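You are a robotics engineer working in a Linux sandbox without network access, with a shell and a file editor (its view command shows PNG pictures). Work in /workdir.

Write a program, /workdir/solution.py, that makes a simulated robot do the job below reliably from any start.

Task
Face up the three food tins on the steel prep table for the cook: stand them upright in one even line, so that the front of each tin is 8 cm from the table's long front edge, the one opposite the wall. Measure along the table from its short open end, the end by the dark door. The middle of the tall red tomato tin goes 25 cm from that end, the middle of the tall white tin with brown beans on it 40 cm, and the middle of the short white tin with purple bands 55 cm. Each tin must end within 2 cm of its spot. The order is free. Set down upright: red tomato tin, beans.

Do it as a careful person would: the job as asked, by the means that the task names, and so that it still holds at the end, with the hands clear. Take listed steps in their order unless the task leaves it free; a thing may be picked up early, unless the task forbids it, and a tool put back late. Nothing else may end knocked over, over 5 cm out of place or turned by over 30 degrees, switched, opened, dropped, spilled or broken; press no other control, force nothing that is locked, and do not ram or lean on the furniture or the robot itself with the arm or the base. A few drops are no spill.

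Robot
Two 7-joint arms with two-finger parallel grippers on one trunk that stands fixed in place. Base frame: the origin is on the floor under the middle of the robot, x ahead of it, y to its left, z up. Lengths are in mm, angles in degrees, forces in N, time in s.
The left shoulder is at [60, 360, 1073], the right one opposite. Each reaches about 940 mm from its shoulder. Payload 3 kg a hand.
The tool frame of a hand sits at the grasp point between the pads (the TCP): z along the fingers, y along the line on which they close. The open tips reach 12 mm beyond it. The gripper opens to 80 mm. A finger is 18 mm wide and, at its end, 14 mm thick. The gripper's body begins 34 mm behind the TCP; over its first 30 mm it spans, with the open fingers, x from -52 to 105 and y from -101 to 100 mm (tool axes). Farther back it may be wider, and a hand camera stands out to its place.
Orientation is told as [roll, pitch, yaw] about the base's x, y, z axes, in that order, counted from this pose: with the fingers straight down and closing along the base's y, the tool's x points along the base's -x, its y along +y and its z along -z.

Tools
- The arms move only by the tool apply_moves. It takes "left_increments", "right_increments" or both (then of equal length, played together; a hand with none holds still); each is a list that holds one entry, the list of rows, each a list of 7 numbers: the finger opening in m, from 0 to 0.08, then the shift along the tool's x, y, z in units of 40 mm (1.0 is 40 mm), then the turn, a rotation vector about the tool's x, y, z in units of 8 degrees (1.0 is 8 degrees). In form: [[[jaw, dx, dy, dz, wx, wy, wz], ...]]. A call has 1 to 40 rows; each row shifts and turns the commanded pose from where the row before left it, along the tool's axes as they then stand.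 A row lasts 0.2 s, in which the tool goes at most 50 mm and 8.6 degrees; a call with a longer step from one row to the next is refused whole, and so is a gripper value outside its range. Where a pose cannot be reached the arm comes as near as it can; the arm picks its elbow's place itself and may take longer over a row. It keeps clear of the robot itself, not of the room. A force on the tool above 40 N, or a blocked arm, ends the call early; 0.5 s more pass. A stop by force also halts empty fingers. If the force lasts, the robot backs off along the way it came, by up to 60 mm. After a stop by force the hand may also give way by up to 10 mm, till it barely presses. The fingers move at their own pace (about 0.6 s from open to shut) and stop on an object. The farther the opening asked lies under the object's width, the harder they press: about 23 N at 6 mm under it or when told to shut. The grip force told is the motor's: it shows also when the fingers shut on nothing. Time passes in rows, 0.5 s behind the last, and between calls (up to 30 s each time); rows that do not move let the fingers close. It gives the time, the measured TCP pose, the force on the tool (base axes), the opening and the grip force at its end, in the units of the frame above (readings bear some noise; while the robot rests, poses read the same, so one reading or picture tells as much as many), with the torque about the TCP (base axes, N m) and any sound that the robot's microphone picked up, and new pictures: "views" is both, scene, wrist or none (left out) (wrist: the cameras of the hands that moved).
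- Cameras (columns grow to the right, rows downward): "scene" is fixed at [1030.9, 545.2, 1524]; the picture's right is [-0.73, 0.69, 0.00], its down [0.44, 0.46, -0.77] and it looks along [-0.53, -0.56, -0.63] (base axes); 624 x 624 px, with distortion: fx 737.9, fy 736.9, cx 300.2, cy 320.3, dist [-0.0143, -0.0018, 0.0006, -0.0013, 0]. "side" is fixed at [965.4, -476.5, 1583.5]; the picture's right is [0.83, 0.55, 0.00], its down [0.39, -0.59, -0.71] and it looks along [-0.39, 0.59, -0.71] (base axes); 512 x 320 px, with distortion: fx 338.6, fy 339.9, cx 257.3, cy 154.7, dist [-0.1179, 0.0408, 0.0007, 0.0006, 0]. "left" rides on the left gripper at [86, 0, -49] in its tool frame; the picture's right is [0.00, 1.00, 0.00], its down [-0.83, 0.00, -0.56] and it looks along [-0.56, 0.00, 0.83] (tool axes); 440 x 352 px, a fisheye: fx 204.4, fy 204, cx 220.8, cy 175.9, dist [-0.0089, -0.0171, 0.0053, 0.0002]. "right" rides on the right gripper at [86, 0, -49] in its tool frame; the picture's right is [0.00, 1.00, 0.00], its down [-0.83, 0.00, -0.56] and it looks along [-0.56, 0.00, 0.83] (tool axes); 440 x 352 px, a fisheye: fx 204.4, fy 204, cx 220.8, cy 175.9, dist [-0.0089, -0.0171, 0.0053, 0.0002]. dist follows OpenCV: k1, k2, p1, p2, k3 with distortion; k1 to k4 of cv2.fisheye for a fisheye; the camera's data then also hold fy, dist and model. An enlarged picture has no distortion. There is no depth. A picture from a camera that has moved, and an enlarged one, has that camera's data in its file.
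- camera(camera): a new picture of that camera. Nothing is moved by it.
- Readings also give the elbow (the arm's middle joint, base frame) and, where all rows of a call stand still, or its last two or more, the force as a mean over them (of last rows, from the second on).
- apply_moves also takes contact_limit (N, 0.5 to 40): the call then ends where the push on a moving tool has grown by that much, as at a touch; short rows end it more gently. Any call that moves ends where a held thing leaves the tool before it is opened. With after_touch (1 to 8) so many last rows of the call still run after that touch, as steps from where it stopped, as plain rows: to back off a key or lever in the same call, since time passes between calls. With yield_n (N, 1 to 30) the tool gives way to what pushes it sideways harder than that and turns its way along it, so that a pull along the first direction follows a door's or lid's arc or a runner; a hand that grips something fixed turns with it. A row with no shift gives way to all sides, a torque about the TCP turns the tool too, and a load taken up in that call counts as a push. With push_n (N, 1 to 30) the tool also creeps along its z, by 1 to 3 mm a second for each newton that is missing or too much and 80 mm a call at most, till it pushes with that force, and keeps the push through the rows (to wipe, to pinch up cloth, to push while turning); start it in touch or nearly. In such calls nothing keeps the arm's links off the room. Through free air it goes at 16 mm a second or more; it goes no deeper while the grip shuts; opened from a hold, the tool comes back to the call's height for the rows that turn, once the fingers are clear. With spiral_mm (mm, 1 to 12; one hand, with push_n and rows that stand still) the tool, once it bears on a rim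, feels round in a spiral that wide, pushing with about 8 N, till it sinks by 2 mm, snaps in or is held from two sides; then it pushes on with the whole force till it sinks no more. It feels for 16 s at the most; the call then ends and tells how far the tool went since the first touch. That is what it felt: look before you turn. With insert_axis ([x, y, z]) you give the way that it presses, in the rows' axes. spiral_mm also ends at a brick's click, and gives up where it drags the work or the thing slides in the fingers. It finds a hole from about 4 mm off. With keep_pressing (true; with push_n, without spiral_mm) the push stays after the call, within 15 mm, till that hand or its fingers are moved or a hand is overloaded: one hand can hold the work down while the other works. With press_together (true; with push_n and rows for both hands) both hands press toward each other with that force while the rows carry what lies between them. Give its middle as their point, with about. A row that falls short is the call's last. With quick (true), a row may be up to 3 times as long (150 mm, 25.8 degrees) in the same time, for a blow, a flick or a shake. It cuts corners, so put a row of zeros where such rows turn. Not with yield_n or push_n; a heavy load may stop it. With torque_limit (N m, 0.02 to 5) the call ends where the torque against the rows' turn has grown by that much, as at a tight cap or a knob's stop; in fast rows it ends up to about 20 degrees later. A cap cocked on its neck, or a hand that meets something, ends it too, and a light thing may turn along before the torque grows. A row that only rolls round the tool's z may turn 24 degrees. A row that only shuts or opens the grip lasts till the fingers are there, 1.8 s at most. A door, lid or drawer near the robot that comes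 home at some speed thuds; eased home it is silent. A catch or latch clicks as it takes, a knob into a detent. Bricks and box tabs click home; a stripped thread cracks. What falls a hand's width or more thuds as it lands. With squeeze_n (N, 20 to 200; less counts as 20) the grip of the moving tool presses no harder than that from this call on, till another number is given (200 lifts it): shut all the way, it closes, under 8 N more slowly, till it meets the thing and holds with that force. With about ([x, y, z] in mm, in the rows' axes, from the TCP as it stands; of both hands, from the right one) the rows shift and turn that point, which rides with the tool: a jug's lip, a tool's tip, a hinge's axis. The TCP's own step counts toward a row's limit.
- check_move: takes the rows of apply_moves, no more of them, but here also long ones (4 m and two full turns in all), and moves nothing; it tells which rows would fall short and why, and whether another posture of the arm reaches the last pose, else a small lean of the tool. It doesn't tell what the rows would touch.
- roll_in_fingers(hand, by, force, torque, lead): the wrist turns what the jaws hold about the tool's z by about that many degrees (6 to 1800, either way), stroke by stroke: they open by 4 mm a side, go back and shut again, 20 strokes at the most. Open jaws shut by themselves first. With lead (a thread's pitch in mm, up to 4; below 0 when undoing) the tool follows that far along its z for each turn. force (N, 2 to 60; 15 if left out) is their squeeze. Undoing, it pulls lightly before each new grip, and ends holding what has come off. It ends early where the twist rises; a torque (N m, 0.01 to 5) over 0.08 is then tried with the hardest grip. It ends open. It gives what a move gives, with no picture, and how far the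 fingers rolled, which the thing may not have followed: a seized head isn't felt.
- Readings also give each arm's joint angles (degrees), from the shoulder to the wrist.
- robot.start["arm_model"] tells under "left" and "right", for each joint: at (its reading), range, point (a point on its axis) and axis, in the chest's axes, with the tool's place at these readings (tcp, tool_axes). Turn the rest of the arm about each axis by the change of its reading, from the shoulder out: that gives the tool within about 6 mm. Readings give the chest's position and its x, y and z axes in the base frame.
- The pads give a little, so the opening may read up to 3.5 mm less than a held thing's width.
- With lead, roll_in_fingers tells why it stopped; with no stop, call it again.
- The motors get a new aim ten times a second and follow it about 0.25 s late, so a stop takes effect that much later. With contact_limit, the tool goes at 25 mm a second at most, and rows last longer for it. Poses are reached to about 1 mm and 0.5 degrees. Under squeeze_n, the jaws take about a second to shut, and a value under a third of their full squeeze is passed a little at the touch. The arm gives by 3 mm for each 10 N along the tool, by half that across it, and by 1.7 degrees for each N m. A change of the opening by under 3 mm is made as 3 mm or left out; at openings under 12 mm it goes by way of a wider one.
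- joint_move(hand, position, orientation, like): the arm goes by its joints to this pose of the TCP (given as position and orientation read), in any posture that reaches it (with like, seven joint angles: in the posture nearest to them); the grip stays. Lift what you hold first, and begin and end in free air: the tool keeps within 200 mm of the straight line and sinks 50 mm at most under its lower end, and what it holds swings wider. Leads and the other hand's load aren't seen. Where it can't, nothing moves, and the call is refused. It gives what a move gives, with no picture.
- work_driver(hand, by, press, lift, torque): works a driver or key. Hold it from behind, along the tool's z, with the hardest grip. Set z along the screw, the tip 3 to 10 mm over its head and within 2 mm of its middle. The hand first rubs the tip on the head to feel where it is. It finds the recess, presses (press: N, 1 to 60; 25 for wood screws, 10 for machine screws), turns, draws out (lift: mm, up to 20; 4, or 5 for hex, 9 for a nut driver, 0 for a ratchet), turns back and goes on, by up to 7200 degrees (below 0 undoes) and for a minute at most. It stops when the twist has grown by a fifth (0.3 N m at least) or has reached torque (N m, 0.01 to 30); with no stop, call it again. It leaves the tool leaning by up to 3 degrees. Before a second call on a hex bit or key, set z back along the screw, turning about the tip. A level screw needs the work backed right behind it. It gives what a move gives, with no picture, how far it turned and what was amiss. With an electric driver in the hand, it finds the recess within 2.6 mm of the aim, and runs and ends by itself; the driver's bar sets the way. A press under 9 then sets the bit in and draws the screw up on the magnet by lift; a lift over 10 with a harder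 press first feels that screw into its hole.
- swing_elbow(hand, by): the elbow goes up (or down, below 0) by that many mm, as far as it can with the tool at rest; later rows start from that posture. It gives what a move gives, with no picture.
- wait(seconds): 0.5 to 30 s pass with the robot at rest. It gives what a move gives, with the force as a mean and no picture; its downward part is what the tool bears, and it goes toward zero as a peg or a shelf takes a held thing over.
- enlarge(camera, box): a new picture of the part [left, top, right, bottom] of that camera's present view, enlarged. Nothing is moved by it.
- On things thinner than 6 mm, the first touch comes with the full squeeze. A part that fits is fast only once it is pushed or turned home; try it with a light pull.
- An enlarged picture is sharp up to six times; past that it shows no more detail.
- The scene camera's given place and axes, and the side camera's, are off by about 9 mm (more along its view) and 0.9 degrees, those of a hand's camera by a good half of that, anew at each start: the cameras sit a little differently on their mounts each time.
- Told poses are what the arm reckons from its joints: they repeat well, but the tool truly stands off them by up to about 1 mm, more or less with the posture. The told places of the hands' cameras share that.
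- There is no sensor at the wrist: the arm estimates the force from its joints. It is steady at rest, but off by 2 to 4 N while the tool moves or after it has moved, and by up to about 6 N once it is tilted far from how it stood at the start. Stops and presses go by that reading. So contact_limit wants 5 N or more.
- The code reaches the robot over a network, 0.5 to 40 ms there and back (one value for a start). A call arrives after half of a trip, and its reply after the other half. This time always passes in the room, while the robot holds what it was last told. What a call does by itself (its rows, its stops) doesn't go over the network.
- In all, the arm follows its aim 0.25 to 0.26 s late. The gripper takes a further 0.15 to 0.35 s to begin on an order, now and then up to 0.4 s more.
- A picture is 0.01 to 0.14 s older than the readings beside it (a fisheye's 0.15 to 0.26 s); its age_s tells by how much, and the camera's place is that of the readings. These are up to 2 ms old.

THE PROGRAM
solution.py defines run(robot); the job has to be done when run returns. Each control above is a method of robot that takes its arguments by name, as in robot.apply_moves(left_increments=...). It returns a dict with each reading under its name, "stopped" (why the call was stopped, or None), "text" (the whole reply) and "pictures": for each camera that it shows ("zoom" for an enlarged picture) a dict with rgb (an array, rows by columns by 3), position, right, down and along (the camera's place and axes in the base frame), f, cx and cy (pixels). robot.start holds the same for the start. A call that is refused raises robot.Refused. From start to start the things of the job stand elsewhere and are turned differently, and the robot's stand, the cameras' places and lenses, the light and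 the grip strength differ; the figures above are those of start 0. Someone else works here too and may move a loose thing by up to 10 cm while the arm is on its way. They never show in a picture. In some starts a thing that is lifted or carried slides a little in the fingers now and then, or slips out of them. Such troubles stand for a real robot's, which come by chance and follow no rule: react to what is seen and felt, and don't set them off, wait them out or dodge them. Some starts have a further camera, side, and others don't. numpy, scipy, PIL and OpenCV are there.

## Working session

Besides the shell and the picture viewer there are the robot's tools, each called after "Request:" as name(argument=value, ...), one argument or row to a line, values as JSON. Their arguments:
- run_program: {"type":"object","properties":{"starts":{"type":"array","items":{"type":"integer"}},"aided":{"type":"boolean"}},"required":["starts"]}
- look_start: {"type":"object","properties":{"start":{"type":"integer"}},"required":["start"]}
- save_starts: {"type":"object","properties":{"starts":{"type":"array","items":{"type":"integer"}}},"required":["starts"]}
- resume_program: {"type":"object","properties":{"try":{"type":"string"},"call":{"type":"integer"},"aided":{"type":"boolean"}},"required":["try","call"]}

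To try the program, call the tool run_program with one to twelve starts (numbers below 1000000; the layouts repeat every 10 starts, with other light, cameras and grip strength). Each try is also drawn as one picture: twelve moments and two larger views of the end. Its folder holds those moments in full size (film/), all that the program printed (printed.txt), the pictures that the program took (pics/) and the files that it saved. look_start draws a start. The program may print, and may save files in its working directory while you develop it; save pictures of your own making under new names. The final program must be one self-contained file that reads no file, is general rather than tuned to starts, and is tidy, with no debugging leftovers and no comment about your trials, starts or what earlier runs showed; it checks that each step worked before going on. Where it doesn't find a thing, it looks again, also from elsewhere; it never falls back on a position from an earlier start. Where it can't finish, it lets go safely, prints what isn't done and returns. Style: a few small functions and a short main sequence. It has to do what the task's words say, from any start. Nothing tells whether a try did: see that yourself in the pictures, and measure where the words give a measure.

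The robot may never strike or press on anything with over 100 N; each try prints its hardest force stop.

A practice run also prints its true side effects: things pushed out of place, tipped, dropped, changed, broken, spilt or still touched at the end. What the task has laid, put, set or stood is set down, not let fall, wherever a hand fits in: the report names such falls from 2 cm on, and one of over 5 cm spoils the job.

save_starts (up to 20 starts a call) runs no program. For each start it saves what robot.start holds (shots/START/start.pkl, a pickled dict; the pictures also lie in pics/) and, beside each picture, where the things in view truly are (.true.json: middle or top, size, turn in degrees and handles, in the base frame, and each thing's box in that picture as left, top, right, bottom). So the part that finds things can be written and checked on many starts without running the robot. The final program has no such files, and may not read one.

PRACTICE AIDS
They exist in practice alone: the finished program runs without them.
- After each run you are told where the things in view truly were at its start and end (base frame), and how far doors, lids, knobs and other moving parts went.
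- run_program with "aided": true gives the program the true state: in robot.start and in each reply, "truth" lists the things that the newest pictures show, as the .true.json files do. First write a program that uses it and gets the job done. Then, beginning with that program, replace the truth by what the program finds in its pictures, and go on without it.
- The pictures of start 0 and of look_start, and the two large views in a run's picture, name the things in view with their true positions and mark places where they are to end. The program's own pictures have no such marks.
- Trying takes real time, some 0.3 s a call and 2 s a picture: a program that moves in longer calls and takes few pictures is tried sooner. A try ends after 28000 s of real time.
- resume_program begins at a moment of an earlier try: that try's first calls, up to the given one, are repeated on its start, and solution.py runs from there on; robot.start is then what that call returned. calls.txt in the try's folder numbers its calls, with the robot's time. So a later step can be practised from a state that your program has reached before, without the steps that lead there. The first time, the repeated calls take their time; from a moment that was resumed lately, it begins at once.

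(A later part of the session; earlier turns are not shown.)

```bash
cd /workdir; python3 -c "
import pickle,json,glob
for s in range(20):
    d=pickle.load(open(f'shots/{s}/start.pkl','rb'))
    print(s,list(d['pictures']),d['left_position'],d['left_orientation'],d['right_position'],d['right_orientation'],d['chest position'] if 'chest position' in d else None,d['pictures']['scene']['position'])
    seen={}
    for f in glob.glob(f'shots/{s}/pics/*.true.json'):
        t=json.load(open(f))
        for o in (t if isinstance(t,list) else t.get('things',t)):
            seen[o['name']]={k:v for k,v in o.items() if k not in('box','name')}
    for k,v in sorted(seen.items()): print('   ',k,v)
"
```

```text
0 ['scene', 'right', 'left', 'side'] [500.2, 317.7, 1117.8] [0.0, 0.0, 0.0] [541.5, -209.4, 1138.2] [0.0, -0.1, 0.0] [-0.1, -0.1, 1072.9] [1030.9  545.2 1524. ]
    fava beans tin {'centre': [823.0, 143.0, 914.0], 'size': [74.0, 74.0, 108.0], 'yaw': 115.0, 'tilt': 0, 'foot_top_z': [860.0, 968.0]}
    front of the prep table {'top': [705.0, -300.0, 860.0], 'size': [1400.0, 230.0], 'yaw': -90.0}
    tea milk tin {'centre': [679.0, -232.0, 891.0], 'size': [62.0, 62.0, 62.0], 'yaw': 93.0, 'tilt': 0, 'foot_top_z': [860.0, 922.0]}
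    tomatoes tin {'centre': [736.0, -96.0, 914.0], 'size': [74.0, 74.0, 108.0], 'yaw': -155.0, 'tilt': 0, 'foot_top_z': [860.0, 968.0]}
1 ['scene', 'right', 'left', 'side'] [612.9, 219.9, 1110.0] [0.0, 0.0, 0.0] [653.5, -233.6, 1113.6] [0.0, 0.0, 0.0] [-0.1, -0.1, 1072.9] [ 970.3 -425.1 1638. ]
    fava beans tin {'centre': [666.0, 91.0, 914.0], 'size': [74.0, 74.0, 108.0], 'yaw': -39.0, 'tilt': 0, 'foot_top_z': [860.0, 968.0]}
    front of the prep table {'top': [923.0, -279.0, 860.0], 'size': [1400.0, 230.0], 'yaw': -45.0}
    mixer grinder {'centre': [763.0, 538.0, 939.0], 'size': [170.0, 170.0, 158.0], 'yaw': -45.0, 'tilt': 0, 'foot_top_z': [860.0, 1018.0]}
    mixer jar {'centre': [746.0, 520.0, 1083.0], 'size': [178.0, 122.0, 170.0], 'yaw': -135.0, 'tilt': 0, 'foot_top_z': [998.0, 1168.0]}
    mixer jar lid {'centre': [763.0, 538.0, 1187.0], 'size': [132.0, 132.0, 38.0], 'yaw': -135.0, 'tilt': 0, 'foot_top_z': [1168.0, 1206.0]}
    mixer speed knob {'centre': [696.0, 470.0, 922.0], 'handles': [[691.0, 465.0, 922.0]], 'moves': 'turns', 'axis': [0.71, 0.71, 0.0], 'pivot': [703.0, 478.0, 922.0], 'now': 0.0, 'shut_open': [0.0, 135.0]}
    roti maker {'centre': [924.0, 274.0, 902.0], 'size': [224.0, 285.0, 85.0], 'yaw': -45.0, 'tilt': 0, 'foot_top_z': [860.0, 945.0]}
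    roti maker switch {'centre': [807.0, 183.0, 888.0], 'handles': [[805.0, 181.0, 889.0]], 'moves': 'turns', 'axis': [0.71, -0.71, 0.0], 'pivot': [809.0, 184.0, 888.0], 'now': -8.0, 'shut_open': [-8.0, 8.0]}
    steel tumbler {'centre': [636.0, 283.0, 910.0], 'size': [74.0, 74.0, 101.0], 'yaw': -45.0, 'tilt': 0, 'foot_top_z': [860.0, 961.0]}
    tea milk tin {'centre': [851.0, -172.0, 891.0], 'size': [62.0, 62.0, 62.0], 'yaw': -48.0, 'tilt': 0, 'foot_top_z': [860.0, 922.0]}
    tomatoes tin {'centre': [771.0, -43.0, 914.0], 'size': [74.0, 74.0, 108.0], 'yaw': 168.0, 'tilt': 0, 'foot_top_z': [860.0, 968.0]}
    yoghurt jug {'centre': [545.0, 387.0, 940.0], 'size': [169.0, 114.0, 160.0], 'yaw': -105.0, 'tilt': 0, 'foot_top_z': [860.0, 1020.0]}
2 ['scene', 'right', 'left', 'side'] [646.7, 253.5, 1150.8] [0.0, 0.0, 0.0] [552.2, -279.7, 1193.6] [0.0, 0.0, 0.0] [-0.0, 0.1, 1073.1] [1002.9 -578.4 1660.1]
    fava beans tin {'centre': [614.0, 107.0, 914.0], 'size': [74.0, 74.0, 108.0], 'yaw': -124.0, 'tilt': 0, 'foot_top_z': [860.0, 968.0]}
    front of the prep table {'top': [852.0, -279.0, 860.0], 'size': [1400.0, 230.0], 'yaw': -45.0}
    mixer grinder {'centre': [693.0, 537.0, 939.0], 'size': [170.0, 170.0, 158.0], 'yaw': -45.0, 'tilt': 0, 'foot_top_z': [860.0, 1018.0]}
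    mixer grinder plug {'centre': [895.0, 612.0, 1060.0], 'size': [36.0, 40.0, 43.0], 'yaw': -45.0, 'tilt': 90, 'foot_top_z': [1040.0, 1080.0]}
    mixer jar {'centre': [675.0, 520.0, 1083.0], 'size': [178.0, 122.0, 170.0], 'yaw': -135.0, 'tilt': 0, 'foot_top_z': [998.0, 1168.0]}
    mixer jar lid {'centre': [693.0, 537.0, 1187.0], 'size': [132.0, 132.0, 38.0], 'yaw': -135.0, 'tilt': 0, 'foot_top_z': [1168.0, 1206.0]}
    mixer speed knob {'centre': [625.0, 470.0, 922.0], 'handles': [[620.0, 465.0, 922.0]], 'moves': 'turns', 'axis': [0.71, 0.71, 0.0], 'pivot': [633.0, 477.0, 922.0], 'now': 0.0, 'shut_open': [0.0, 135.0]}
    roti maker {'centre': [854.0, 274.0, 902.0], 'size': [224.0, 285.0, 85.0], 'yaw': -45.0, 'tilt': 0, 'foot_top_z': [860.0, 945.0]}
    roti maker lid {'centre': [964.0, 384.0, 1066.0], 'handles': [[1000.0, 420.0, 1248.0]], 'moves': 'turns', 'axis': [-0.71, 0.71, 0.0], 'pivot': [942.0, 362.0, 935.0], 'now': 100.0, 'shut_open': [0.0, 100.0]}
    roti maker switch {'centre': [737.0, 182.0, 888.0], 'handles': [[735.0, 180.0, 889.0]], 'moves': 'turns', 'axis': [0.71, -0.71, 0.0], 'pivot': [738.0, 184.0, 888.0], 'now': -8.0, 'shut_open': [-8.0, 8.0]}
    steel tumbler {'centre': [566.0, 283.0, 910.0], 'size': [74.0, 74.0, 101.0], 'yaw': -45.0, 'tilt': 0, 'foot_top_z': [860.0, 961.0]}
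    tea milk tin {'centre': [907.0, -279.0, 891.0], 'size': [62.0, 62.0, 62.0], 'yaw': 103.0, 'tilt': 0, 'foot_top_z': [860.0, 922.0]}
    tomatoes tin {'centre': [803.0, -136.0, 914.0], 'size': [74.0, 74.0, 108.0], 'yaw': 112.0, 'tilt': 0, 'foot_top_z': [860.0, 968.0]}
    yoghurt jug {'centre': [474.0, 386.0, 940.0], 'size': [169.0, 114.0, 160.0], 'yaw': -105.0, 'tilt': 0, 'foot_top_z': [860.0, 1020.0]}
3 ['scene', 'right', 'left', 'side'] [584.5, 192.3, 1205.9] [0.0, 0.0, -0.1] [481.9, -258.0, 1156.1] [0.0, 0.0, 0.0] [0.0, 0.1, 1072.9] [ 907.8 -410.4 1737.7]
    fava beans tin {'centre': [566.0, 93.0, 914.0], 'size': [74.0, 74.0, 108.0], 'yaw': 26.0, 'tilt': 0, 'foot_top_z': [860.0, 968.0]}
    front of the prep table {'top': [817.0, -315.0, 860.0], 'size': [1400.0, 230.0], 'yaw': -45.0}
    mixer grinder {'centre': [658.0, 502.0, 939.0], 'size': [170.0, 170.0, 158.0], 'yaw': -45.0, 'tilt': 0, 'foot_top_z': [860.0, 1018.0]}
    mixer jar {'centre': [640.0, 484.0, 1083.0], 'size': [178.0, 122.0, 170.0], 'yaw': -135.0, 'tilt': 0, 'foot_top_z': [998.0, 1168.0]}
    mixer jar lid {'centre': [658.0, 502.0, 1187.0], 'size': [132.0, 132.0, 38.0], 'yaw': -135.0, 'tilt': 0, 'foot_top_z': [1168.0, 1206.0]}
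    mixer speed knob {'centre': [590.0, 434.0, 922.0], 'handles': [[585.0, 429.0, 922.0]], 'moves': 'turns', 'axis': [0.71, 0.71, 0.0], 'pivot': [598.0, 442.0, 922.0], 'now': 0.0, 'shut_open': [0.0, 135.0]}
    roti maker {'centre': [818.0, 239.0, 902.0], 'size': [224.0, 285.0, 85.0], 'yaw': -45.0, 'tilt': 0, 'foot_top_z': [860.0, 945.0]}
    roti maker lid {'centre': [929.0, 349.0, 1066.0], 'handles': [[964.0, 384.0, 1248.0]], 'moves': 'turns', 'axis': [-0.71, 0.71, 0.0], 'pivot': [907.0, 327.0, 935.0], 'now': 100.0, 'shut_open': [0.0, 100.0]}
    roti maker switch {'centre': [701.0, 147.0, 888.0], 'handles': [[699.0, 145.0, 889.0]], 'moves': 'turns', 'axis': [0.71, -0.71, 0.0], 'pivot': [703.0, 148.0, 888.0], 'now': -8.0, 'shut_open': [-8.0, 8.0]}
    steel tumbler {'centre': [530.0, 247.0, 910.0], 'size': [74.0, 74.0, 101.0], 'yaw': -45.0, 'tilt': 0, 'foot_top_z': [860.0, 961.0]}
    tea milk tin {'centre': [794.0, -268.0, 891.0], 'size': [62.0, 62.0, 62.0], 'yaw': -35.0, 'tilt': 0, 'foot_top_z': [860.0, 922.0]}
    tomatoes tin {'centre': [682.0, -110.0, 914.0], 'size': [74.0, 74.0, 108.0], 'yaw': -152.0, 'tilt': 0, 'foot_top_z': [860.0, 968.0]}
    yoghurt jug {'centre': [439.0, 351.0, 940.0], 'size': [169.0, 114.0, 160.0], 'yaw': -105.0, 'tilt': 0, 'foot_top_z': [860.0, 1020.0]}
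4 ['scene', 'right', 'left', 'side'] [553.2, 264.4, 1110.4] [0.1, 0.0, 0.0] [570.4, -197.6, 1143.0] [0.0, 0.0, 0.0] [0.1, 0.1, 1073.0] [1039.  -351.6 1575. ]
    fava beans tin {'centre': [694.0, 87.0, 914.0], 'size': [74.0, 74.0, 108.0], 'yaw': -178.0, 'tilt': 0, 'foot_top_z': [860.0, 968.0]}
    front of the prep table {'top': [923.0, -279.0, 860.0], 'size': [1400.0, 230.0], 'yaw': -45.0}
    mixer grinder {'centre': [764.0, 537.0, 939.0], 'size': [170.0, 170.0, 158.0], 'yaw': -45.0, 'tilt': 0, 'foot_top_z': [860.0, 1018.0]}
    mixer jar {'centre': [746.0, 520.0, 1083.0], 'size': [178.0, 122.0, 170.0], 'yaw': -135.0, 'tilt': 0, 'foot_top_z': [998.0, 1168.0]}
    mixer jar lid {'centre': [764.0, 537.0, 1187.0], 'size': [132.0, 132.0, 38.0], 'yaw': -135.0, 'tilt': 0, 'foot_top_z': [1168.0, 1206.0]}
    mixer speed knob {'centre': [696.0, 470.0, 922.0], 'handles': [[691.0, 465.0, 922.0]], 'moves': 'turns', 'axis': [0.71, 0.71, 0.0], 'pivot': [704.0, 477.0, 922.0], 'now': 0.0, 'shut_open': [0.0, 135.0]}
    roti maker {'centre': [925.0, 274.0, 902.0], 'size': [224.0, 285.0, 85.0], 'yaw': -45.0, 'tilt': 0, 'foot_top_z': [860.0, 945.0]}
    roti maker switch {'centre': [808.0, 182.0, 888.0], 'handles': [[805.0, 180.0, 889.0]], 'moves': 'turns', 'axis': [0.71, -0.71, 0.0], 'pivot': [809.0, 184.0, 888.0], 'now': -8.0, 'shut_open': [-8.0, 8.0]}
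    steel tumbler {'centre': [636.0, 283.0, 910.0], 'size': [74.0, 74.0, 101.0], 'yaw': -45.0, 'tilt': 0, 'foot_top_z': [860.0, 961.0]}
    tea milk tin {'centre': [760.0, -176.0, 891.0], 'size': [62.0, 62.0, 62.0], 'yaw': -127.0, 'tilt': 0, 'foot_top_z': [860.0, 922.0]}
    tomatoes tin {'centre': [735.0, -42.0, 914.0], 'size': [74.0, 74.0, 108.0], 'yaw': -66.0, 'tilt': 0, 'foot_top_z': [860.0, 968.0]}
    yoghurt jug {'centre': [545.0, 386.0, 940.0], 'size': [169.0, 114.0, 160.0], 'yaw': -105.0, 'tilt': 0, 'foot_top_z': [860.0, 1020.0]}
5 ['scene', 'right', 'left', 'side'] [477.4, 200.1, 1144.9] [0.0, 0.0, 0.0] [526.5, -178.1, 1167.7] [0.0, 0.0, -0.1] [0.0, -0.1, 1073.1] [1033.   412.3 1560.1]
    fava beans tin {'centre': [764.0, 153.0, 914.0], 'size': [74.0, 74.0, 108.0], 'yaw': -86.0, 'tilt': 0, 'foot_top_z': [860.0, 968.0]}
    front of the prep table {'top': [655.0, -350.0, 860.0], 'size': [1400.0, 230.0], 'yaw': -90.0}
    steel tumbler {'centre': [850.0, 250.0, 910.0], 'size': [74.0, 74.0, 101.0], 'yaw': -90.0, 'tilt': 0, 'foot_top_z': [860.0, 961.0]}
    tea milk tin {'centre': [667.0, -270.0, 891.0], 'size': [62.0, 62.0, 62.0], 'yaw': -12.0, 'tilt': 0, 'foot_top_z': [860.0, 922.0]}
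    tomatoes tin {'centre': [690.0, -162.0, 914.0], 'size': [74.0, 74.0, 108.0], 'yaw': 122.0, 'tilt': 0, 'foot_top_z': [860.0, 968.0]}
6 ['scene', 'right', 'left', 'side'] [333.5, -40.0, 1133.6] [0.0, 0.0, 0.0] [365.6, -529.8, 1151.6] [0.1, 0.0, 0.0] [-0.1, 0.2, 1073.0] [ 592.3  343.8 1540.3]
    fava beans tin {'centre': [530.0, -312.0, 914.0], 'size': [74.0, 74.0, 108.0], 'yaw': -54.0, 'tilt': 0, 'foot_top_z': [860.0, 968.0]}
    front of the prep table {'top': [405.0, -750.0, 860.0], 'size': [1400.0, 230.0], 'yaw': -90.0}
    rolling board {'centre': [660.0, -640.0, 875.0], 'size': [230.0, 230.0, 30.0], 'yaw': -90.0, 'tilt': 0, 'foot_top_z': [860.0, 890.0]}
    roti maker switch {'centre': [650.0, -342.0, 888.0], 'handles': [[647.0, -342.0, 889.0]], 'moves': 'turns', 'axis': [0.0, -1.0, 0.0], 'pivot': [652.0, -342.0, 888.0], 'now': -8.0, 'shut_open': [-8.0, 8.0]}
    steel tumbler {'centre': [600.0, -150.0, 910.0], 'size': [74.0, 74.0, 101.0], 'yaw': -90.0, 'tilt': 0, 'foot_top_z': [860.0, 961.0]}
    tea milk tin {'centre': [426.0, -713.0, 891.0], 'size': [62.0, 62.0, 62.0], 'yaw': -95.0, 'tilt': 0, 'foot_top_z': [860.0, 922.0]}
    tomatoes tin {'centre': [482.0, -588.0, 914.0], 'size': [74.0, 74.0, 108.0], 'yaw': 151.0, 'tilt': 0, 'foot_top_z': [860.0, 968.0]}
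    yoghurt jug {'centre': [609.0, -12.0, 940.0], 'size': [169.0, 114.0, 160.0], 'yaw': -150.0, 'tilt': 0, 'foot_top_z': [860.0, 1020.0]}
7 ['scene', 'right', 'left', 'side'] [562.4, 140.3, 1186.7] [0.0, 0.0, 0.0] [476.7, -280.2, 1186.6] [0.0, 0.0, 0.1] [-0.2, -0.0, 1073.1] [1193.  -962.7 1629.5]
    fava beans tin {'centre': [638.0, 49.0, 914.0], 'size': [74.0, 74.0, 108.0], 'yaw': -85.0, 'tilt': 0, 'foot_top_z': [860.0, 968.0]}
    front of the prep table {'top': [887.0, -315.0, 860.0], 'size': [1400.0, 230.0], 'yaw': -45.0}
    mixer jar {'centre': [711.0, 484.0, 1083.0], 'size': [178.0, 122.0, 170.0], 'yaw': -135.0, 'tilt': 0, 'foot_top_z': [998.0, 1168.0]}
    mixer jar lid {'centre': [728.0, 502.0, 1187.0], 'size': [132.0, 132.0, 38.0], 'yaw': -135.0, 'tilt': 0, 'foot_top_z': [1168.0, 1206.0]}
    mixer speed knob {'centre': [661.0, 434.0, 922.0], 'handles': [[655.0, 429.0, 922.0]], 'moves': 'turns', 'axis': [0.71, 0.71, 0.0], 'pivot': [668.0, 442.0, 922.0], 'now': 0.0, 'shut_open': [0.0, 135.0]}
    roti maker {'centre': [889.0, 239.0, 902.0], 'size': [224.0, 285.0, 85.0], 'yaw': -45.0, 'tilt': 0, 'foot_top_z': [860.0, 945.0]}
    roti maker switch {'centre': [772.0, 147.0, 888.0], 'handles': [[770.0, 145.0, 889.0]], 'moves': 'turns', 'axis': [0.71, -0.71, 0.0], 'pivot': [774.0, 148.0, 888.0], 'now': -8.0, 'shut_open': [-8.0, 8.0]}
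    steel tumbler {'centre': [601.0, 247.0, 910.0], 'size': [74.0, 74.0, 101.0], 'yaw': -45.0, 'tilt': 0, 'foot_top_z': [860.0, 961.0]}
    tea milk tin {'centre': [859.0, -317.0, 891.0], 'size': [62.0, 62.0, 62.0], 'yaw': -102.0, 'tilt': 0, 'foot_top_z': [860.0, 922.0]}
    tomatoes tin {'centre': [740.0, -127.0, 914.0], 'size': [74.0, 74.0, 108.0], 'yaw': -172.0, 'tilt': 0, 'foot_top_z': [860.0, 968.0]}
    yoghurt jug {'centre': [510.0, 351.0, 940.0], 'size': [169.0, 114.0, 160.0], 'yaw': -105.0, 'tilt': 0, 'foot_top_z': [860.0, 1020.0]}
8 ['scene', 'right', 'left', 'side'] [547.7, 243.2, 1111.3] [0.0, -0.2, 0.0] [495.1, -275.6, 1114.7] [0.0, 0.0, 0.1] [-0.1, 0.1, 1072.8] [1017.  -468.4 1592.5]
    fava beans tin {'centre': [682.0, 60.0, 914.0], 'size': [74.0, 74.0, 108.0], 'yaw': 84.0, 'tilt': 0, 'foot_top_z': [860.0, 968.0]}
    front of the prep table {'top': [888.0, -314.0, 860.0], 'size': [1400.0, 230.0], 'yaw': -45.0}
    mixer grinder {'centre': [728.0, 502.0, 939.0], 'size': [170.0, 170.0, 158.0], 'yaw': -45.0, 'tilt': 0, 'foot_top_z': [860.0, 1018.0]}
    mixer jar {'centre': [710.0, 485.0, 1083.0], 'size': [178.0, 122.0, 170.0], 'yaw': -135.0, 'tilt': 0, 'foot_top_z': [998.0, 1168.0]}
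    mixer jar lid {'centre': [728.0, 502.0, 1187.0], 'size': [132.0, 132.0, 38.0], 'yaw': -135.0, 'tilt': 0, 'foot_top_z': [1168.0, 1206.0]}
    mixer speed knob {'centre': [661.0, 435.0, 922.0], 'handles': [[655.0, 429.0, 922.0]], 'moves': 'turns', 'axis': [0.71, 0.71, 0.0], 'pivot': [668.0, 442.0, 922.0], 'now': 0.0, 'shut_open': [0.0, 135.0]}
    roti maker {'centre': [889.0, 239.0, 902.0], 'size': [224.0, 285.0, 85.0], 'yaw': -45.0, 'tilt': 0, 'foot_top_z': [860.0, 945.0]}
    roti maker switch {'centre': [772.0, 147.0, 888.0], 'handles': [[770.0, 145.0, 889.0]], 'moves': 'turns', 'axis': [0.71, -0.71, 0.0], 'pivot': [774.0, 149.0, 888.0], 'now': -8.0, 'shut_open': [-8.0, 8.0]}
    steel tumbler {'centre': [601.0, 248.0, 910.0], 'size': [74.0, 74.0, 101.0], 'yaw': -45.0, 'tilt': 0, 'foot_top_z': [860.0, 961.0]}
    tea milk tin {'centre': [785.0, -263.0, 891.0], 'size': [62.0, 62.0, 62.0], 'yaw': 81.0, 'tilt': 0, 'foot_top_z': [860.0, 922.0]}
    tomatoes tin {'centre': [717.0, -87.0, 914.0], 'size': [74.0, 74.0, 108.0], 'yaw': 114.0, 'tilt': 0, 'foot_top_z': [860.0, 968.0]}
    yoghurt jug {'centre': [510.0, 351.0, 940.0], 'size': [169.0, 114.0, 160.0], 'yaw': -105.0, 'tilt': 0, 'foot_top_z': [860.0, 1020.0]}
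9 ['scene', 'right', 'left', 'side'] [549.0, 258.2, 1201.4] [0.0, 0.0, 0.1] [636.5, -226.8, 1139.2] [0.0, -0.1, 0.0] [0.1, 0.1, 1073.1] [1188.  -279.3 1608.1]
    fava beans tin {'centre': [607.0, 118.0, 914.0], 'size': [74.0, 74.0, 108.0], 'yaw': 36.0, 'tilt': 0, 'foot_top_z': [860.0, 968.0]}
    front of the prep table {'top': [852.0, -279.0, 860.0], 'size': [1400.0, 230.0], 'yaw': -45.0}
< truncated lines 104-127 >
...71, -0.71, 0.0], 'pivot': [809.0, 184.0, 888.0], 'now': -8.0, 'shut_open': [-8.0, 8.0]}
    steel tumbler {'centre': [636.0, 283.0, 910.0], 'size': [74.0, 74.0, 101.0], 'yaw': -45.0, 'tilt': 0, 'foot_top_z': [860.0, 961.0]}
    tea milk tin {'centre': [851.0, -173.0, 891.0], 'size': [62.0, 62.0, 62.0], 'yaw': -48.0, 'tilt': 0, 'foot_top_z': [860.0, 922.0]}
    tomatoes tin {'centre': [771.0, -43.0, 914.0], 'size': [74.0, 74.0, 108.0], 'yaw': 167.0, 'tilt': 0, 'foot_top_z': [860.0, 968.0]}
    yoghurt jug {'centre': [545.0, 386.0, 940.0], 'size': [169.0, 114.0, 160.0], 'yaw': -105.0, 'tilt': 0, 'foot_top_z': [860.0, 1020.0]}
12 ['scene', 'right', 'left', 'side'] [508.6, 216.8, 1122.3] [0.0, 0.0, 0.0] [567.7, -270.5, 1123.0] [0.0, 0.1, 0.0] [0.0, -0.0, 1072.9] [1097.8 -386.9 1711.6]
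    fava beans tin {'centre': [614.0, 107.0, 914.0], 'size': [74.0, 74.0, 108.0], 'yaw': -124.0, 'tilt': 0, 'foot_top_z': [860.0, 968.0]}
    front of the prep table {'top': [852.0, -279.0, 860.0], 'size': [1400.0, 230.0], 'yaw': -45.0}
    mixer grinder {'centre': [693.0, 537.0, 939.0], 'size': [170.0, 170.0, 158.0], 'yaw': -45.0, 'tilt': 0, 'foot_top_z': [860.0, 1018.0]}
    mixer jar {'centre': [675.0, 520.0, 1083.0], 'size': [178.0, 122.0, 170.0], 'yaw': -135.0, 'tilt': 0, 'foot_top_z': [998.0, 1168.0]}
    mixer jar lid {'centre': [693.0, 537.0, 1187.0], 'size': [132.0, 132.0, 38.0], 'yaw': -135.0, 'tilt': 0, 'foot_top_z': [1168.0, 1206.0]}
    mixer speed knob {'centre': [625.0, 470.0, 922.0], 'handles': [[620.0, 465.0, 922.0]], 'moves': 'turns', 'axis': [0.71, 0.71, 0.0], 'pivot': [633.0, 477.0, 922.0], 'now': 0.0, 'shut_open': [0.0, 135.0]}
    roti maker {'centre': [854.0, 274.0, 902.0], 'size': [224.0, 285.0, 85.0], 'yaw': -45.0, 'tilt': 0, 'foot_top_z': [860.0, 945.0]}
    roti maker switch {'centre': [737.0, 182.0, 888.0], 'handles': [[735.0, 180.0, 889.0]], 'moves': 'turns', 'axis': [0.71, -0.71, 0.0], 'pivot': [738.0, 184.0, 888.0], 'now': -8.0, 'shut_open': [-8.0, 8.0]}
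    steel tumbler {'centre': [566.0, 283.0, 910.0], 'size': [74.0, 74.0, 101.0], 'yaw': -45.0, 'tilt': 0, 'foot_top_z': [860.0, 961.0]}
    tea milk tin {'centre': [907.0, -279.0, 891.0], 'size': [62.0, 62.0, 62.0], 'yaw': 103.0, 'tilt': 0, 'foot_top_z': [860.0, 922.0]}
    tomatoes tin {'centre': [803.0, -136.0, 914.0], 'size': [74.0, 74.0, 108.0], 'yaw': 112.0, 'tilt': 0, 'foot_top_z': [860.0, 968.0]}
    yoghurt jug {'centre': [474.0, 386.0, 940.0], 'size': [169.0, 114.0, 160.0], 'yaw': -105.0, 'tilt': 0, 'foot_top_z': [860.0, 1020.0]}
13 ['scene', 'right', 'left', 'side'] [547.1, 148.7, 1115.6] [0.1, 0.1, 0.1] [584.4, -254.3, 1101.1] [0.0, 0.0, -0.1] [0.2, -0.1, 1073.0] [ 959.  -550.1 1595.5]
    fava beans tin {'centre': [566.0, 94.0, 914.0], 'size': [74.0, 74.0, 108.0], 'yaw': 27.0, 'tilt': 0, 'foot_top_z': [860.0, 968.0]}
    front of the prep table {'top': [817.0, -314.0, 860.0], 'size': [1400.0, 230.0], 'yaw': -45.0}
    mixer grinder {'centre': [657.0, 502.0, 939.0], 'size': [170.0, 170.0, 158.0], 'yaw': -45.0, 'tilt': 0, 'foot_top_z': [860.0, 1018.0]}
    mixer jar {'centre': [640.0, 485.0, 1083.0], 'size': [178.0, 122.0, 170.0], 'yaw': -135.0, 'tilt': 0, 'foot_top_z': [998.0, 1168.0]}
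    mixer jar lid {'centre': [657.0, 502.0, 1187.0], 'size': [132.0, 132.0, 38.0], 'yaw': -135.0, 'tilt': 0, 'foot_top_z': [1168.0, 1206.0]}
    mixer speed knob {'centre': [590.0, 435.0, 922.0], 'handles': [[585.0, 429.0, 922.0]], 'moves': 'turns', 'axis': [0.71, 0.71, 0.0], 'pivot': [597.0, 442.0, 922.0], 'now': 0.0, 'shut_open': [0.0, 135.0]}
    rolling board {'centre': [919.0, -56.0, 875.0], 'size': [230.0, 230.0, 30.0], 'yaw': -45.0, 'tilt': 0, 'foot_top_z': [860.0, 890.0]}
    roti maker {'centre': [818.0, 239.0, 902.0], 'size': [224.0, 285.0, 85.0], 'yaw': -45.0, 'tilt': 0, 'foot_top_z': [860.0, 945.0]}
    roti maker lid {'centre': [929.0, 349.0, 1066.0], 'handles': [[964.0, 385.0, 1248.0]], 'moves': 'turns', 'axis': [-0.71, 0.71, 0.0], 'pivot': [906.0, 327.0, 935.0], 'now': 100.0, 'shut_open': [0.0, 100.0]}
    roti maker switch {'centre': [701.0, 147.0, 888.0], 'handles': [[699.0, 145.0, 889.0]], 'moves': 'turns', 'axis': [0.71, -0.71, 0.0], 'pivot': [703.0, 149.0, 888.0], 'now': -8.0, 'shut_open': [-8.0, 8.0]}
    steel tumbler {'centre': [530.0, 248.0, 910.0], 'size': [74.0, 74.0, 101.0], 'yaw': -45.0, 'tilt': 0, 'foot_top_z': [860.0, 961.0]}
    tea milk tin {'centre': [794.0, -268.0, 891.0], 'size': [62.0, 62.0, 62.0], 'yaw': -35.0, 'tilt': 0, 'foot_top_z': [860.0, 922.0]}
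    tomatoes tin {'centre': [682.0, -110.0, 914.0], 'size': [74.0, 74.0, 108.0], 'yaw': -152.0, 'tilt': 0, 'foot_top_z': [860.0, 968.0]}
    yoghurt jug {'centre': [439.0, 351.0, 940.0], 'size': [169.0, 114.0, 160.0], 'yaw': -105.0, 'tilt': 0, 'foot_top_z': [860.0, 1020.0]}
14 ['scene', 'right', 'left', 'side'] [523.2, 204.1, 1174.7] [0.0, 0.0, 0.2] [542.9, -252.7, 1108.9] [0.0, 0.0, 0.0] [0.1, 0.1, 1073.1] [1119.9 -273.8 1519.7]
    fava beans tin {'centre': [694.0, 87.0, 914.0], 'size': [74.0, 74.0, 108.0], 'yaw': -178.0, 'tilt': 0, 'foot_top_z': [860.0, 968.0]}
    front of the prep table {'top': [923.0, -279.0, 860.0], 'size': [1400.0, 230.0], 'yaw': -45.0}
    mixer jar {'centre': [746.0, 520.0, 1083.0], 'size': [178.0, 122.0, 170.0], 'yaw': -135.0, 'tilt': 0, 'foot_top_z': [998.0, 1168.0]}
    mixer jar lid {'centre': [764.0, 537.0, 1187.0], 'size': [132.0, 132.0, 38.0], 'yaw': -135.0, 'tilt': 0, 'foot_top_z': [1168.0, 1206.0]}
    mixer speed knob {'centre': [696.0, 470.0, 922.0], 'handles': [[691.0, 465.0, 922.0]], 'moves': 'turns', 'axis': [0.71, 0.71, 0.0], 'pivot': [704.0, 477.0, 922.0], 'now': 0.0, 'shut_open': [0.0, 135.0]}
    roti maker switch {'centre': [808.0, 182.0, 888.0], 'handles': [[805.0, 180.0, 889.0]], 'moves': 'turns', 'axis': [0.71, -0.71, 0.0], 'pivot': [809.0, 184.0, 888.0], 'now': -8.0, 'shut_open': [-8.0, 8.0]}
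    steel tumbler {'centre': [636.0, 283.0, 910.0], 'size': [74.0, 74.0, 101.0], 'yaw': -45.0, 'tilt': 0, 'foot_top_z': [860.0, 961.0]}
    tea milk tin {'centre': [760.0, -176.0, 891.0], 'size': [62.0, 62.0, 62.0], 'yaw': -127.0, 'tilt': 0, 'foot_top_z': [860.0, 922.0]}
    tomatoes tin {'centre': [735.0, -42.0, 914.0], 'size': [74.0, 74.0, 108.0], 'yaw': -66.0, 'tilt': 0, 'foot_top_z': [860.0, 968.0]}
    yoghurt jug {'centre': [545.0, 386.0, 940.0], 'size': [169.0, 114.0, 160.0], 'yaw': -105.0, 'tilt': 0, 'foot_top_z': [860.0, 1020.0]}
15 ['scene', 'right', 'left', 'side'] [564.3, 223.4, 1162.5] [-0.1, 0.0, 0.0] [523.2, -269.8, 1136.5] [0.0, 0.0, 0.0] [-0.1, -0.1, 1073.0] [ 777.5 -655.7 1496. ]
    fava beans tin {'centre': [764.0, 153.0, 914.0], 'size': [74.0, 74.0, 108.0], 'yaw': -86.0, 'tilt': 0, 'foot_top_z': [860.0, 968.0]}
    front of the prep table {'top': [655.0, -350.0, 860.0], 'size': [1400.0, 230.0], 'yaw': -90.0}
    steel tumbler {'centre': [850.0, 250.0, 910.0], 'size': [74.0, 74.0, 101.0], 'yaw': -90.0, 'tilt': 0, 'foot_top_z': [860.0, 961.0]}
    tea milk tin {'centre': [667.0, -270.0, 891.0], 'size': [62.0, 62.0, 62.0], 'yaw': -12.0, 'tilt': 0, 'foot_top_z': [860.0, 922.0]}
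    tomatoes tin {'centre': [690.0, -162.0, 914.0], 'size': [74.0, 74.0, 108.0], 'yaw': 122.0, 'tilt': 0, 'foot_top_z': [860.0, 968.0]}
    yoghurt jug {'centre': [859.0, 388.0, 940.0], 'size': [169.0, 114.0, 160.0], 'yaw': -150.0, 'tilt': 0, 'foot_top_z': [860.0, 1020.0]}
16 ['scene', 'right', 'left', 'side'] [483.9, -30.2, 1167.0] [0.0, 0.0, 0.0] [423.0, -511.3, 1113.4] [0.0, 0.0, 0.0] [0.0, 0.0, 1073.1] [-198.9 -832.  1476.5]
    dough ball {'centre': [621.0, -833.0, 881.0], 'corners': [[641.0, -817.0, 880.0], [603.0, -815.0, 879.0], [604.0, -851.0, 882.0], [637.0, -850.0, 881.0]], 'top_z': 901.0}
    fava beans tin {'centre': [530.0, -312.0, 914.0], 'size': [74.0, 74.0, 108.0], 'yaw': -54.0, 'tilt': 0, 'foot_top_z': [860.0, 968.0]}
    front of the prep table {'top': [405.0, -750.0, 860.0], 'size': [1400.0, 230.0], 'yaw': -90.0}
    mixer jar {'centre': [845.0, -60.0, 1083.0], 'size': [178.0, 122.0, 170.0], 'yaw': -180.0, 'tilt': 0, 'foot_top_z': [998.0, 1168.0]}
    mixer jar lid {'centre': [870.0, -60.0, 1187.0], 'size': [132.0, 132.0, 38.0], 'yaw': -180.0, 'tilt': 0, 'foot_top_z': [1168.0, 1206.0]}
    mixer speed knob {'centre': [774.0, -60.0, 922.0], 'handles': [[767.0, -60.0, 922.0]], 'moves': 'turns', 'axis': [1.0, 0.0, 0.0], 'pivot': [785.0, -60.0, 922.0], 'now': 0.0, 'shut_open': [0.0, 135.0]}
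    rolling board {'centre': [660.0, -640.0, 875.0], 'size': [230.0, 230.0, 30.0], 'yaw': -90.0, 'tilt': 0, 'foot_top_z': [860.0, 890.0]}
    roti maker switch {'centre': [650.0, -342.0, 888.0], 'handles': [[647.0, -342.0, 889.0]], 'moves': 'turns', 'axis': [0.0, -1.0, 0.0], 'pivot': [652.0, -342.0, 888.0], 'now': -8.0, 'shut_open': [-8.0, 8.0]}
    steel tumbler {'centre': [600.0, -150.0, 910.0], 'size': [74.0, 74.0, 101.0], 'yaw': -90.0, 'tilt': 0, 'foot_top_z': [860.0, 961.0]}
    tea milk tin {'centre': [426.0, -713.0, 891.0], 'size': [62.0, 62.0, 62.0], 'yaw': -95.0, 'tilt': 0, 'foot_top_z': [860.0, 922.0]}
    tomatoes tin {'centre': [482.0, -588.0, 914.0], 'size': [74.0, 74.0, 108.0], 'yaw': 151.0, 'tilt': 0, 'foot_top_z': [860.0, 968.0]}
    yoghurt jug {'centre': [609.0, -12.0, 940.0], 'size': [169.0, 114.0, 160.0], 'yaw': -150.0, 'tilt': 0, 'foot_top_z': [860.0, 1020.0]}
17 ['scene', 'right', 'left', 'side'] [541.1, 209.7, 1171.0] [0.0, -0.2, 0.1] [518.4, -319.2, 1129.9] [0.0, 0.0, 0.1] [-0.0, -0.1, 1073.1] [ 822.7 -526.2 1757.1]
    fava beans tin {'centre': [638.0, 50.0, 914.0], 'size': [74.0, 74.0, 108.0], 'yaw': -85.0, 'tilt': 0, 'foot_top_z': [860.0, 968.0]}
    front of the prep table {'top': [888.0, -314.0, 860.0], 'size': [1400.0, 230.0], 'yaw': -45.0}
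    mixer grinder {'centre': [728.0, 502.0, 939.0], 'size': [170.0, 170.0, 158.0], 'yaw': -45.0, 'tilt': 0, 'foot_top_z': [860.0, 1018.0]}
    mixer jar {'centre': [710.0, 485.0, 1083.0], 'size': [178.0, 122.0, 170.0], 'yaw': -135.0, 'tilt': 0, 'foot_top_z': [998.0, 1168.0]}
    mixer jar lid {'centre': [728.0, 502.0, 1187.0], 'size': [132.0, 132.0, 38.0], 'yaw': -135.0, 'tilt': 0, 'foot_top_z': [1168.0, 1206.0]}
    mixer speed knob {'centre': [661.0, 435.0, 922.0], 'handles': [[655.0, 429.0, 922.0]], 'moves': 'turns', 'axis': [0.71, 0.71, 0.0], 'pivot': [668.0, 442.0, 922.0], 'now': 0.0, 'shut_open': [0.0, 135.0]}
    roti maker {'centre': [889.0, 239.0, 902.0], 'size': [224.0, 285.0, 85.0], 'yaw': -45.0, 'tilt': 0, 'foot_top_z': [860.0, 945.0]}
    roti maker switch {'centre': [772.0, 147.0, 888.0], 'handles': [[770.0, 145.0, 889.0]], 'moves': 'turns', 'axis': [0.71, -0.71, 0.0], 'pivot': [774.0, 149.0, 888.0], 'now': -8.0, 'shut_open': [-8.0, 8.0]}
    steel tumbler {'centre': [601.0, 248.0, 910.0], 'size': [74.0, 74.0, 101.0], 'yaw': -45.0, 'tilt': 0, 'foot_top_z': [860.0, 961.0]}
    tea milk tin {'centre': [859.0, -317.0, 891.0], 'size': [62.0, 62.0, 62.0], 'yaw': -102.0, 'tilt': 0, 'foot_top_z': [860.0, 922.0]}
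    tomatoes tin {'centre': [740.0, -127.0, 914.0], 'size': [74.0, 74.0, 108.0], 'yaw': -172.0, 'tilt': 0, 'foot_top_z': [860.0, 968.0]}
    yoghurt jug {'centre': [510.0, 351.0, 940.0], 'size': [169.0, 114.0, 160.0], 'yaw': -105.0, 'tilt': 0, 'foot_top_z': [860.0, 1020.0]}
18 ['scene', 'right', 'left', 'side'] [634.1, 147.4, 1187.7] [0.0, 0.0, 0.0] [575.8, -265.9, 1153.6] [0.0, 0.0, 0.0] [0.1, -0.1, 1073.0] [1150.7 -485.5 1455.1]
    fava beans tin {'centre': [682.0, 59.0, 914.0], 'size': [74.0, 74.0, 108.0], 'yaw': 84.0, 'tilt': 0, 'foot_top_z': [860.0, 968.0]}
    front of the prep table {'top': [887.0, -315.0, 860.0], 'size': [1400.0, 230.0], 'yaw': -45.0}
    mixer jar {'centre': [711.0, 484.0, 1083.0], 'size': [178.0, 122.0, 170.0], 'yaw': -135.0, 'tilt': 0, 'foot_top_z': [998.0, 1168.0]}
    mixer jar lid {'centre': [728.0, 502.0, 1187.0], 'size': [132.0, 132.0, 38.0], 'yaw': -135.0, 'tilt': 0, 'foot_top_z': [1168.0, 1206.0]}
    mixer speed knob {'centre': [661.0, 434.0, 922.0], 'handles': [[655.0, 429.0, 922.0]], 'moves': 'turns', 'axis': [0.71, 0.71, 0.0], 'pivot': [668.0, 442.0, 922.0], 'now': 0.0, 'shut_open': [0.0, 135.0]}
    roti maker {'centre': [889.0, 239.0, 902.0], 'size': [224.0, 285.0, 85.0], 'yaw': -45.0, 'tilt': 0, 'foot_top_z': [860.0, 945.0]}
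    roti maker lid {'centre': [999.0, 349.0, 1066.0], 'handles': [[1035.0, 384.0, 1248.0]], 'moves': 'turns', 'axis': [-0.71, 0.71, 0.0], 'pivot': [977.0, 327.0, 935.0], 'now': 100.0, 'shut_open': [0.0, 100.0]}
    roti maker switch {'centre': [772.0, 147.0, 888.0], 'handles': [[770.0, 145.0, 889.0]], 'moves': 'turns', 'axis': [0.71, -0.71, 0.0], 'pivot': [774.0, 148.0, 888.0], 'now': -8.0, 'shut_open': [-8.0, 8.0]}
    steel tumbler {'centre': [601.0, 247.0, 910.0], 'size': [74.0, 74.0, 101.0], 'yaw': -45.0, 'tilt': 0, 'foot_top_z': [860.0, 961.0]}
    tea milk tin {'centre': [785.0, -263.0, 891.0], 'size': [62.0, 62.0, 62.0], 'yaw': 81.0, 'tilt': 0, 'foot_top_z': [860.0, 922.0]}
    tomatoes tin {'centre': [717.0, -88.0, 914.0], 'size': [74.0, 74.0, 108.0], 'yaw': 114.0, 'tilt': 0, 'foot_top_z': [860.0, 968.0]}
    yoghurt jug {'centre': [510.0, 351.0, 940.0], 'size': [169.0, 114.0, 160.0], 'yaw': -105.0, 'tilt': 0, 'foot_top_z': [860.0, 1020.0]}
19 ['scene', 'right', 'left', 'side'] [470.5, 242.0, 1174.8] [0.0, 0.0, 0.0] [511.5, -266.7, 1205.3] [0.0, -0.1, 0.0] [-0.0, -0.0, 1073.1] [ 848.5 -474.6 1729.7]
    fava beans tin {'centre': [607.0, 118.0, 914.0], 'size': [74.0, 74.0, 108.0], 'yaw': 36.0, 'tilt': 0, 'foot_top_z': [860.0, 968.0]}
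    front of the prep table {'top': [852.0, -279.0, 860.0], 'size': [1400.0, 230.0], 'yaw': -45.0}
    mixer grinder {'centre': [693.0, 538.0, 939.0], 'size': [170.0, 170.0, 158.0], 'yaw': -45.0, 'tilt': 0, 'foot_top_z': [860.0, 1018.0]}
    mixer jar {'centre': [675.0, 520.0, 1083.0], 'size': [178.0, 122.0, 170.0], 'yaw': -135.0, 'tilt': 0, 'foot_top_z': [998.0, 1168.0]}
    mixer jar lid {'centre': [693.0, 538.0, 1187.0], 'size': [132.0, 132.0, 38.0], 'yaw': -135.0, 'tilt': 0, 'foot_top_z': [1168.0, 1206.0]}
    mixer speed knob {'centre': [625.0, 470.0, 922.0], 'handles': [[620.0, 465.0, 922.0]], 'moves': 'turns', 'axis': [0.71, 0.71, 0.0], 'pivot': [633.0, 478.0, 922.0], 'now': 0.0, 'shut_open': [0.0, 135.0]}
    roti maker switch {'centre': [737.0, 183.0, 888.0], 'handles': [[735.0, 181.0, 889.0]], 'moves': 'turns', 'axis': [0.71, -0.71, 0.0], 'pivot': [738.0, 184.0, 888.0], 'now': -8.0, 'shut_open': [-8.0, 8.0]}
    steel tumbler {'centre': [566.0, 283.0, 910.0], 'size': [74.0, 74.0, 101.0], 'yaw': -45.0, 'tilt': 0, 'foot_top_z': [860.0, 961.0]}
    tea milk tin {'centre': [845.0, -245.0, 891.0], 'size': [62.0, 62.0, 62.0], 'yaw': 139.0, 'tilt': 0, 'foot_top_z': [860.0, 922.0]}
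    tomatoes tin {'centre': [713.0, -43.0, 914.0], 'size': [74.0, 74.0, 108.0], 'yaw': 17.0, 'tilt': 0, 'foot_top_z': [860.0, 968.0]}
    yoghurt jug {'centre': [474.0, 387.0, 940.0], 'size': [169.0, 114.0, 160.0], 'yaw': -105.0, 'tilt': 0, 'foot_top_z': [860.0, 1020.0]}
```

```bash
cd /workdir; mkdir -p dev; cat > dev/mont.py <<'E'
import sys,cv2,numpy as np
def mont(files,out,cols,scale=1.0,labels=None):
    ims=[cv2.imread(f) if isinstance(f,str) else f for f in files]
    ims=[cv2.resize(i,None,fx=scale,fy=scale,interpolation=cv2.INTER_AREA if scale<1 else cv2.INTER_CUBIC) for i in ims]
    h=max(i.shape[0] for i in ims);w=max(i.shape[1] for i in ims)
    rows=(len(ims)+cols-1)//cols
    M=np.zeros((rows*h,cols*w,3),np.uint8)
    for k,i in enumerate(ims):
        r,c=divmod(k,cols);M[r*h:r*h+i.shape[0],c*w:c*w+i.shape[1]]=i
        cv2.putText(M,str(labels[k] if labels else k),(c*w+3,r*h+16),0,0.55,(0,255,255),2)
    cv2.imwrite(out,M)
E
cd dev; python3 -c "
from mont import *
mont([f'../shots/{s}/pics/000_scene.png' for s in range(20)],'m_scene.png',5,0.6)
mont([f'../shots/{s}/pics/000_left.png' for s in range(12)],'m_left.png',4,1)
mont([f'../shots/{s}/pics/000_right.png' for s in range(12)],'m_right.png',4,1)
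"
```

```text
(no output)
```

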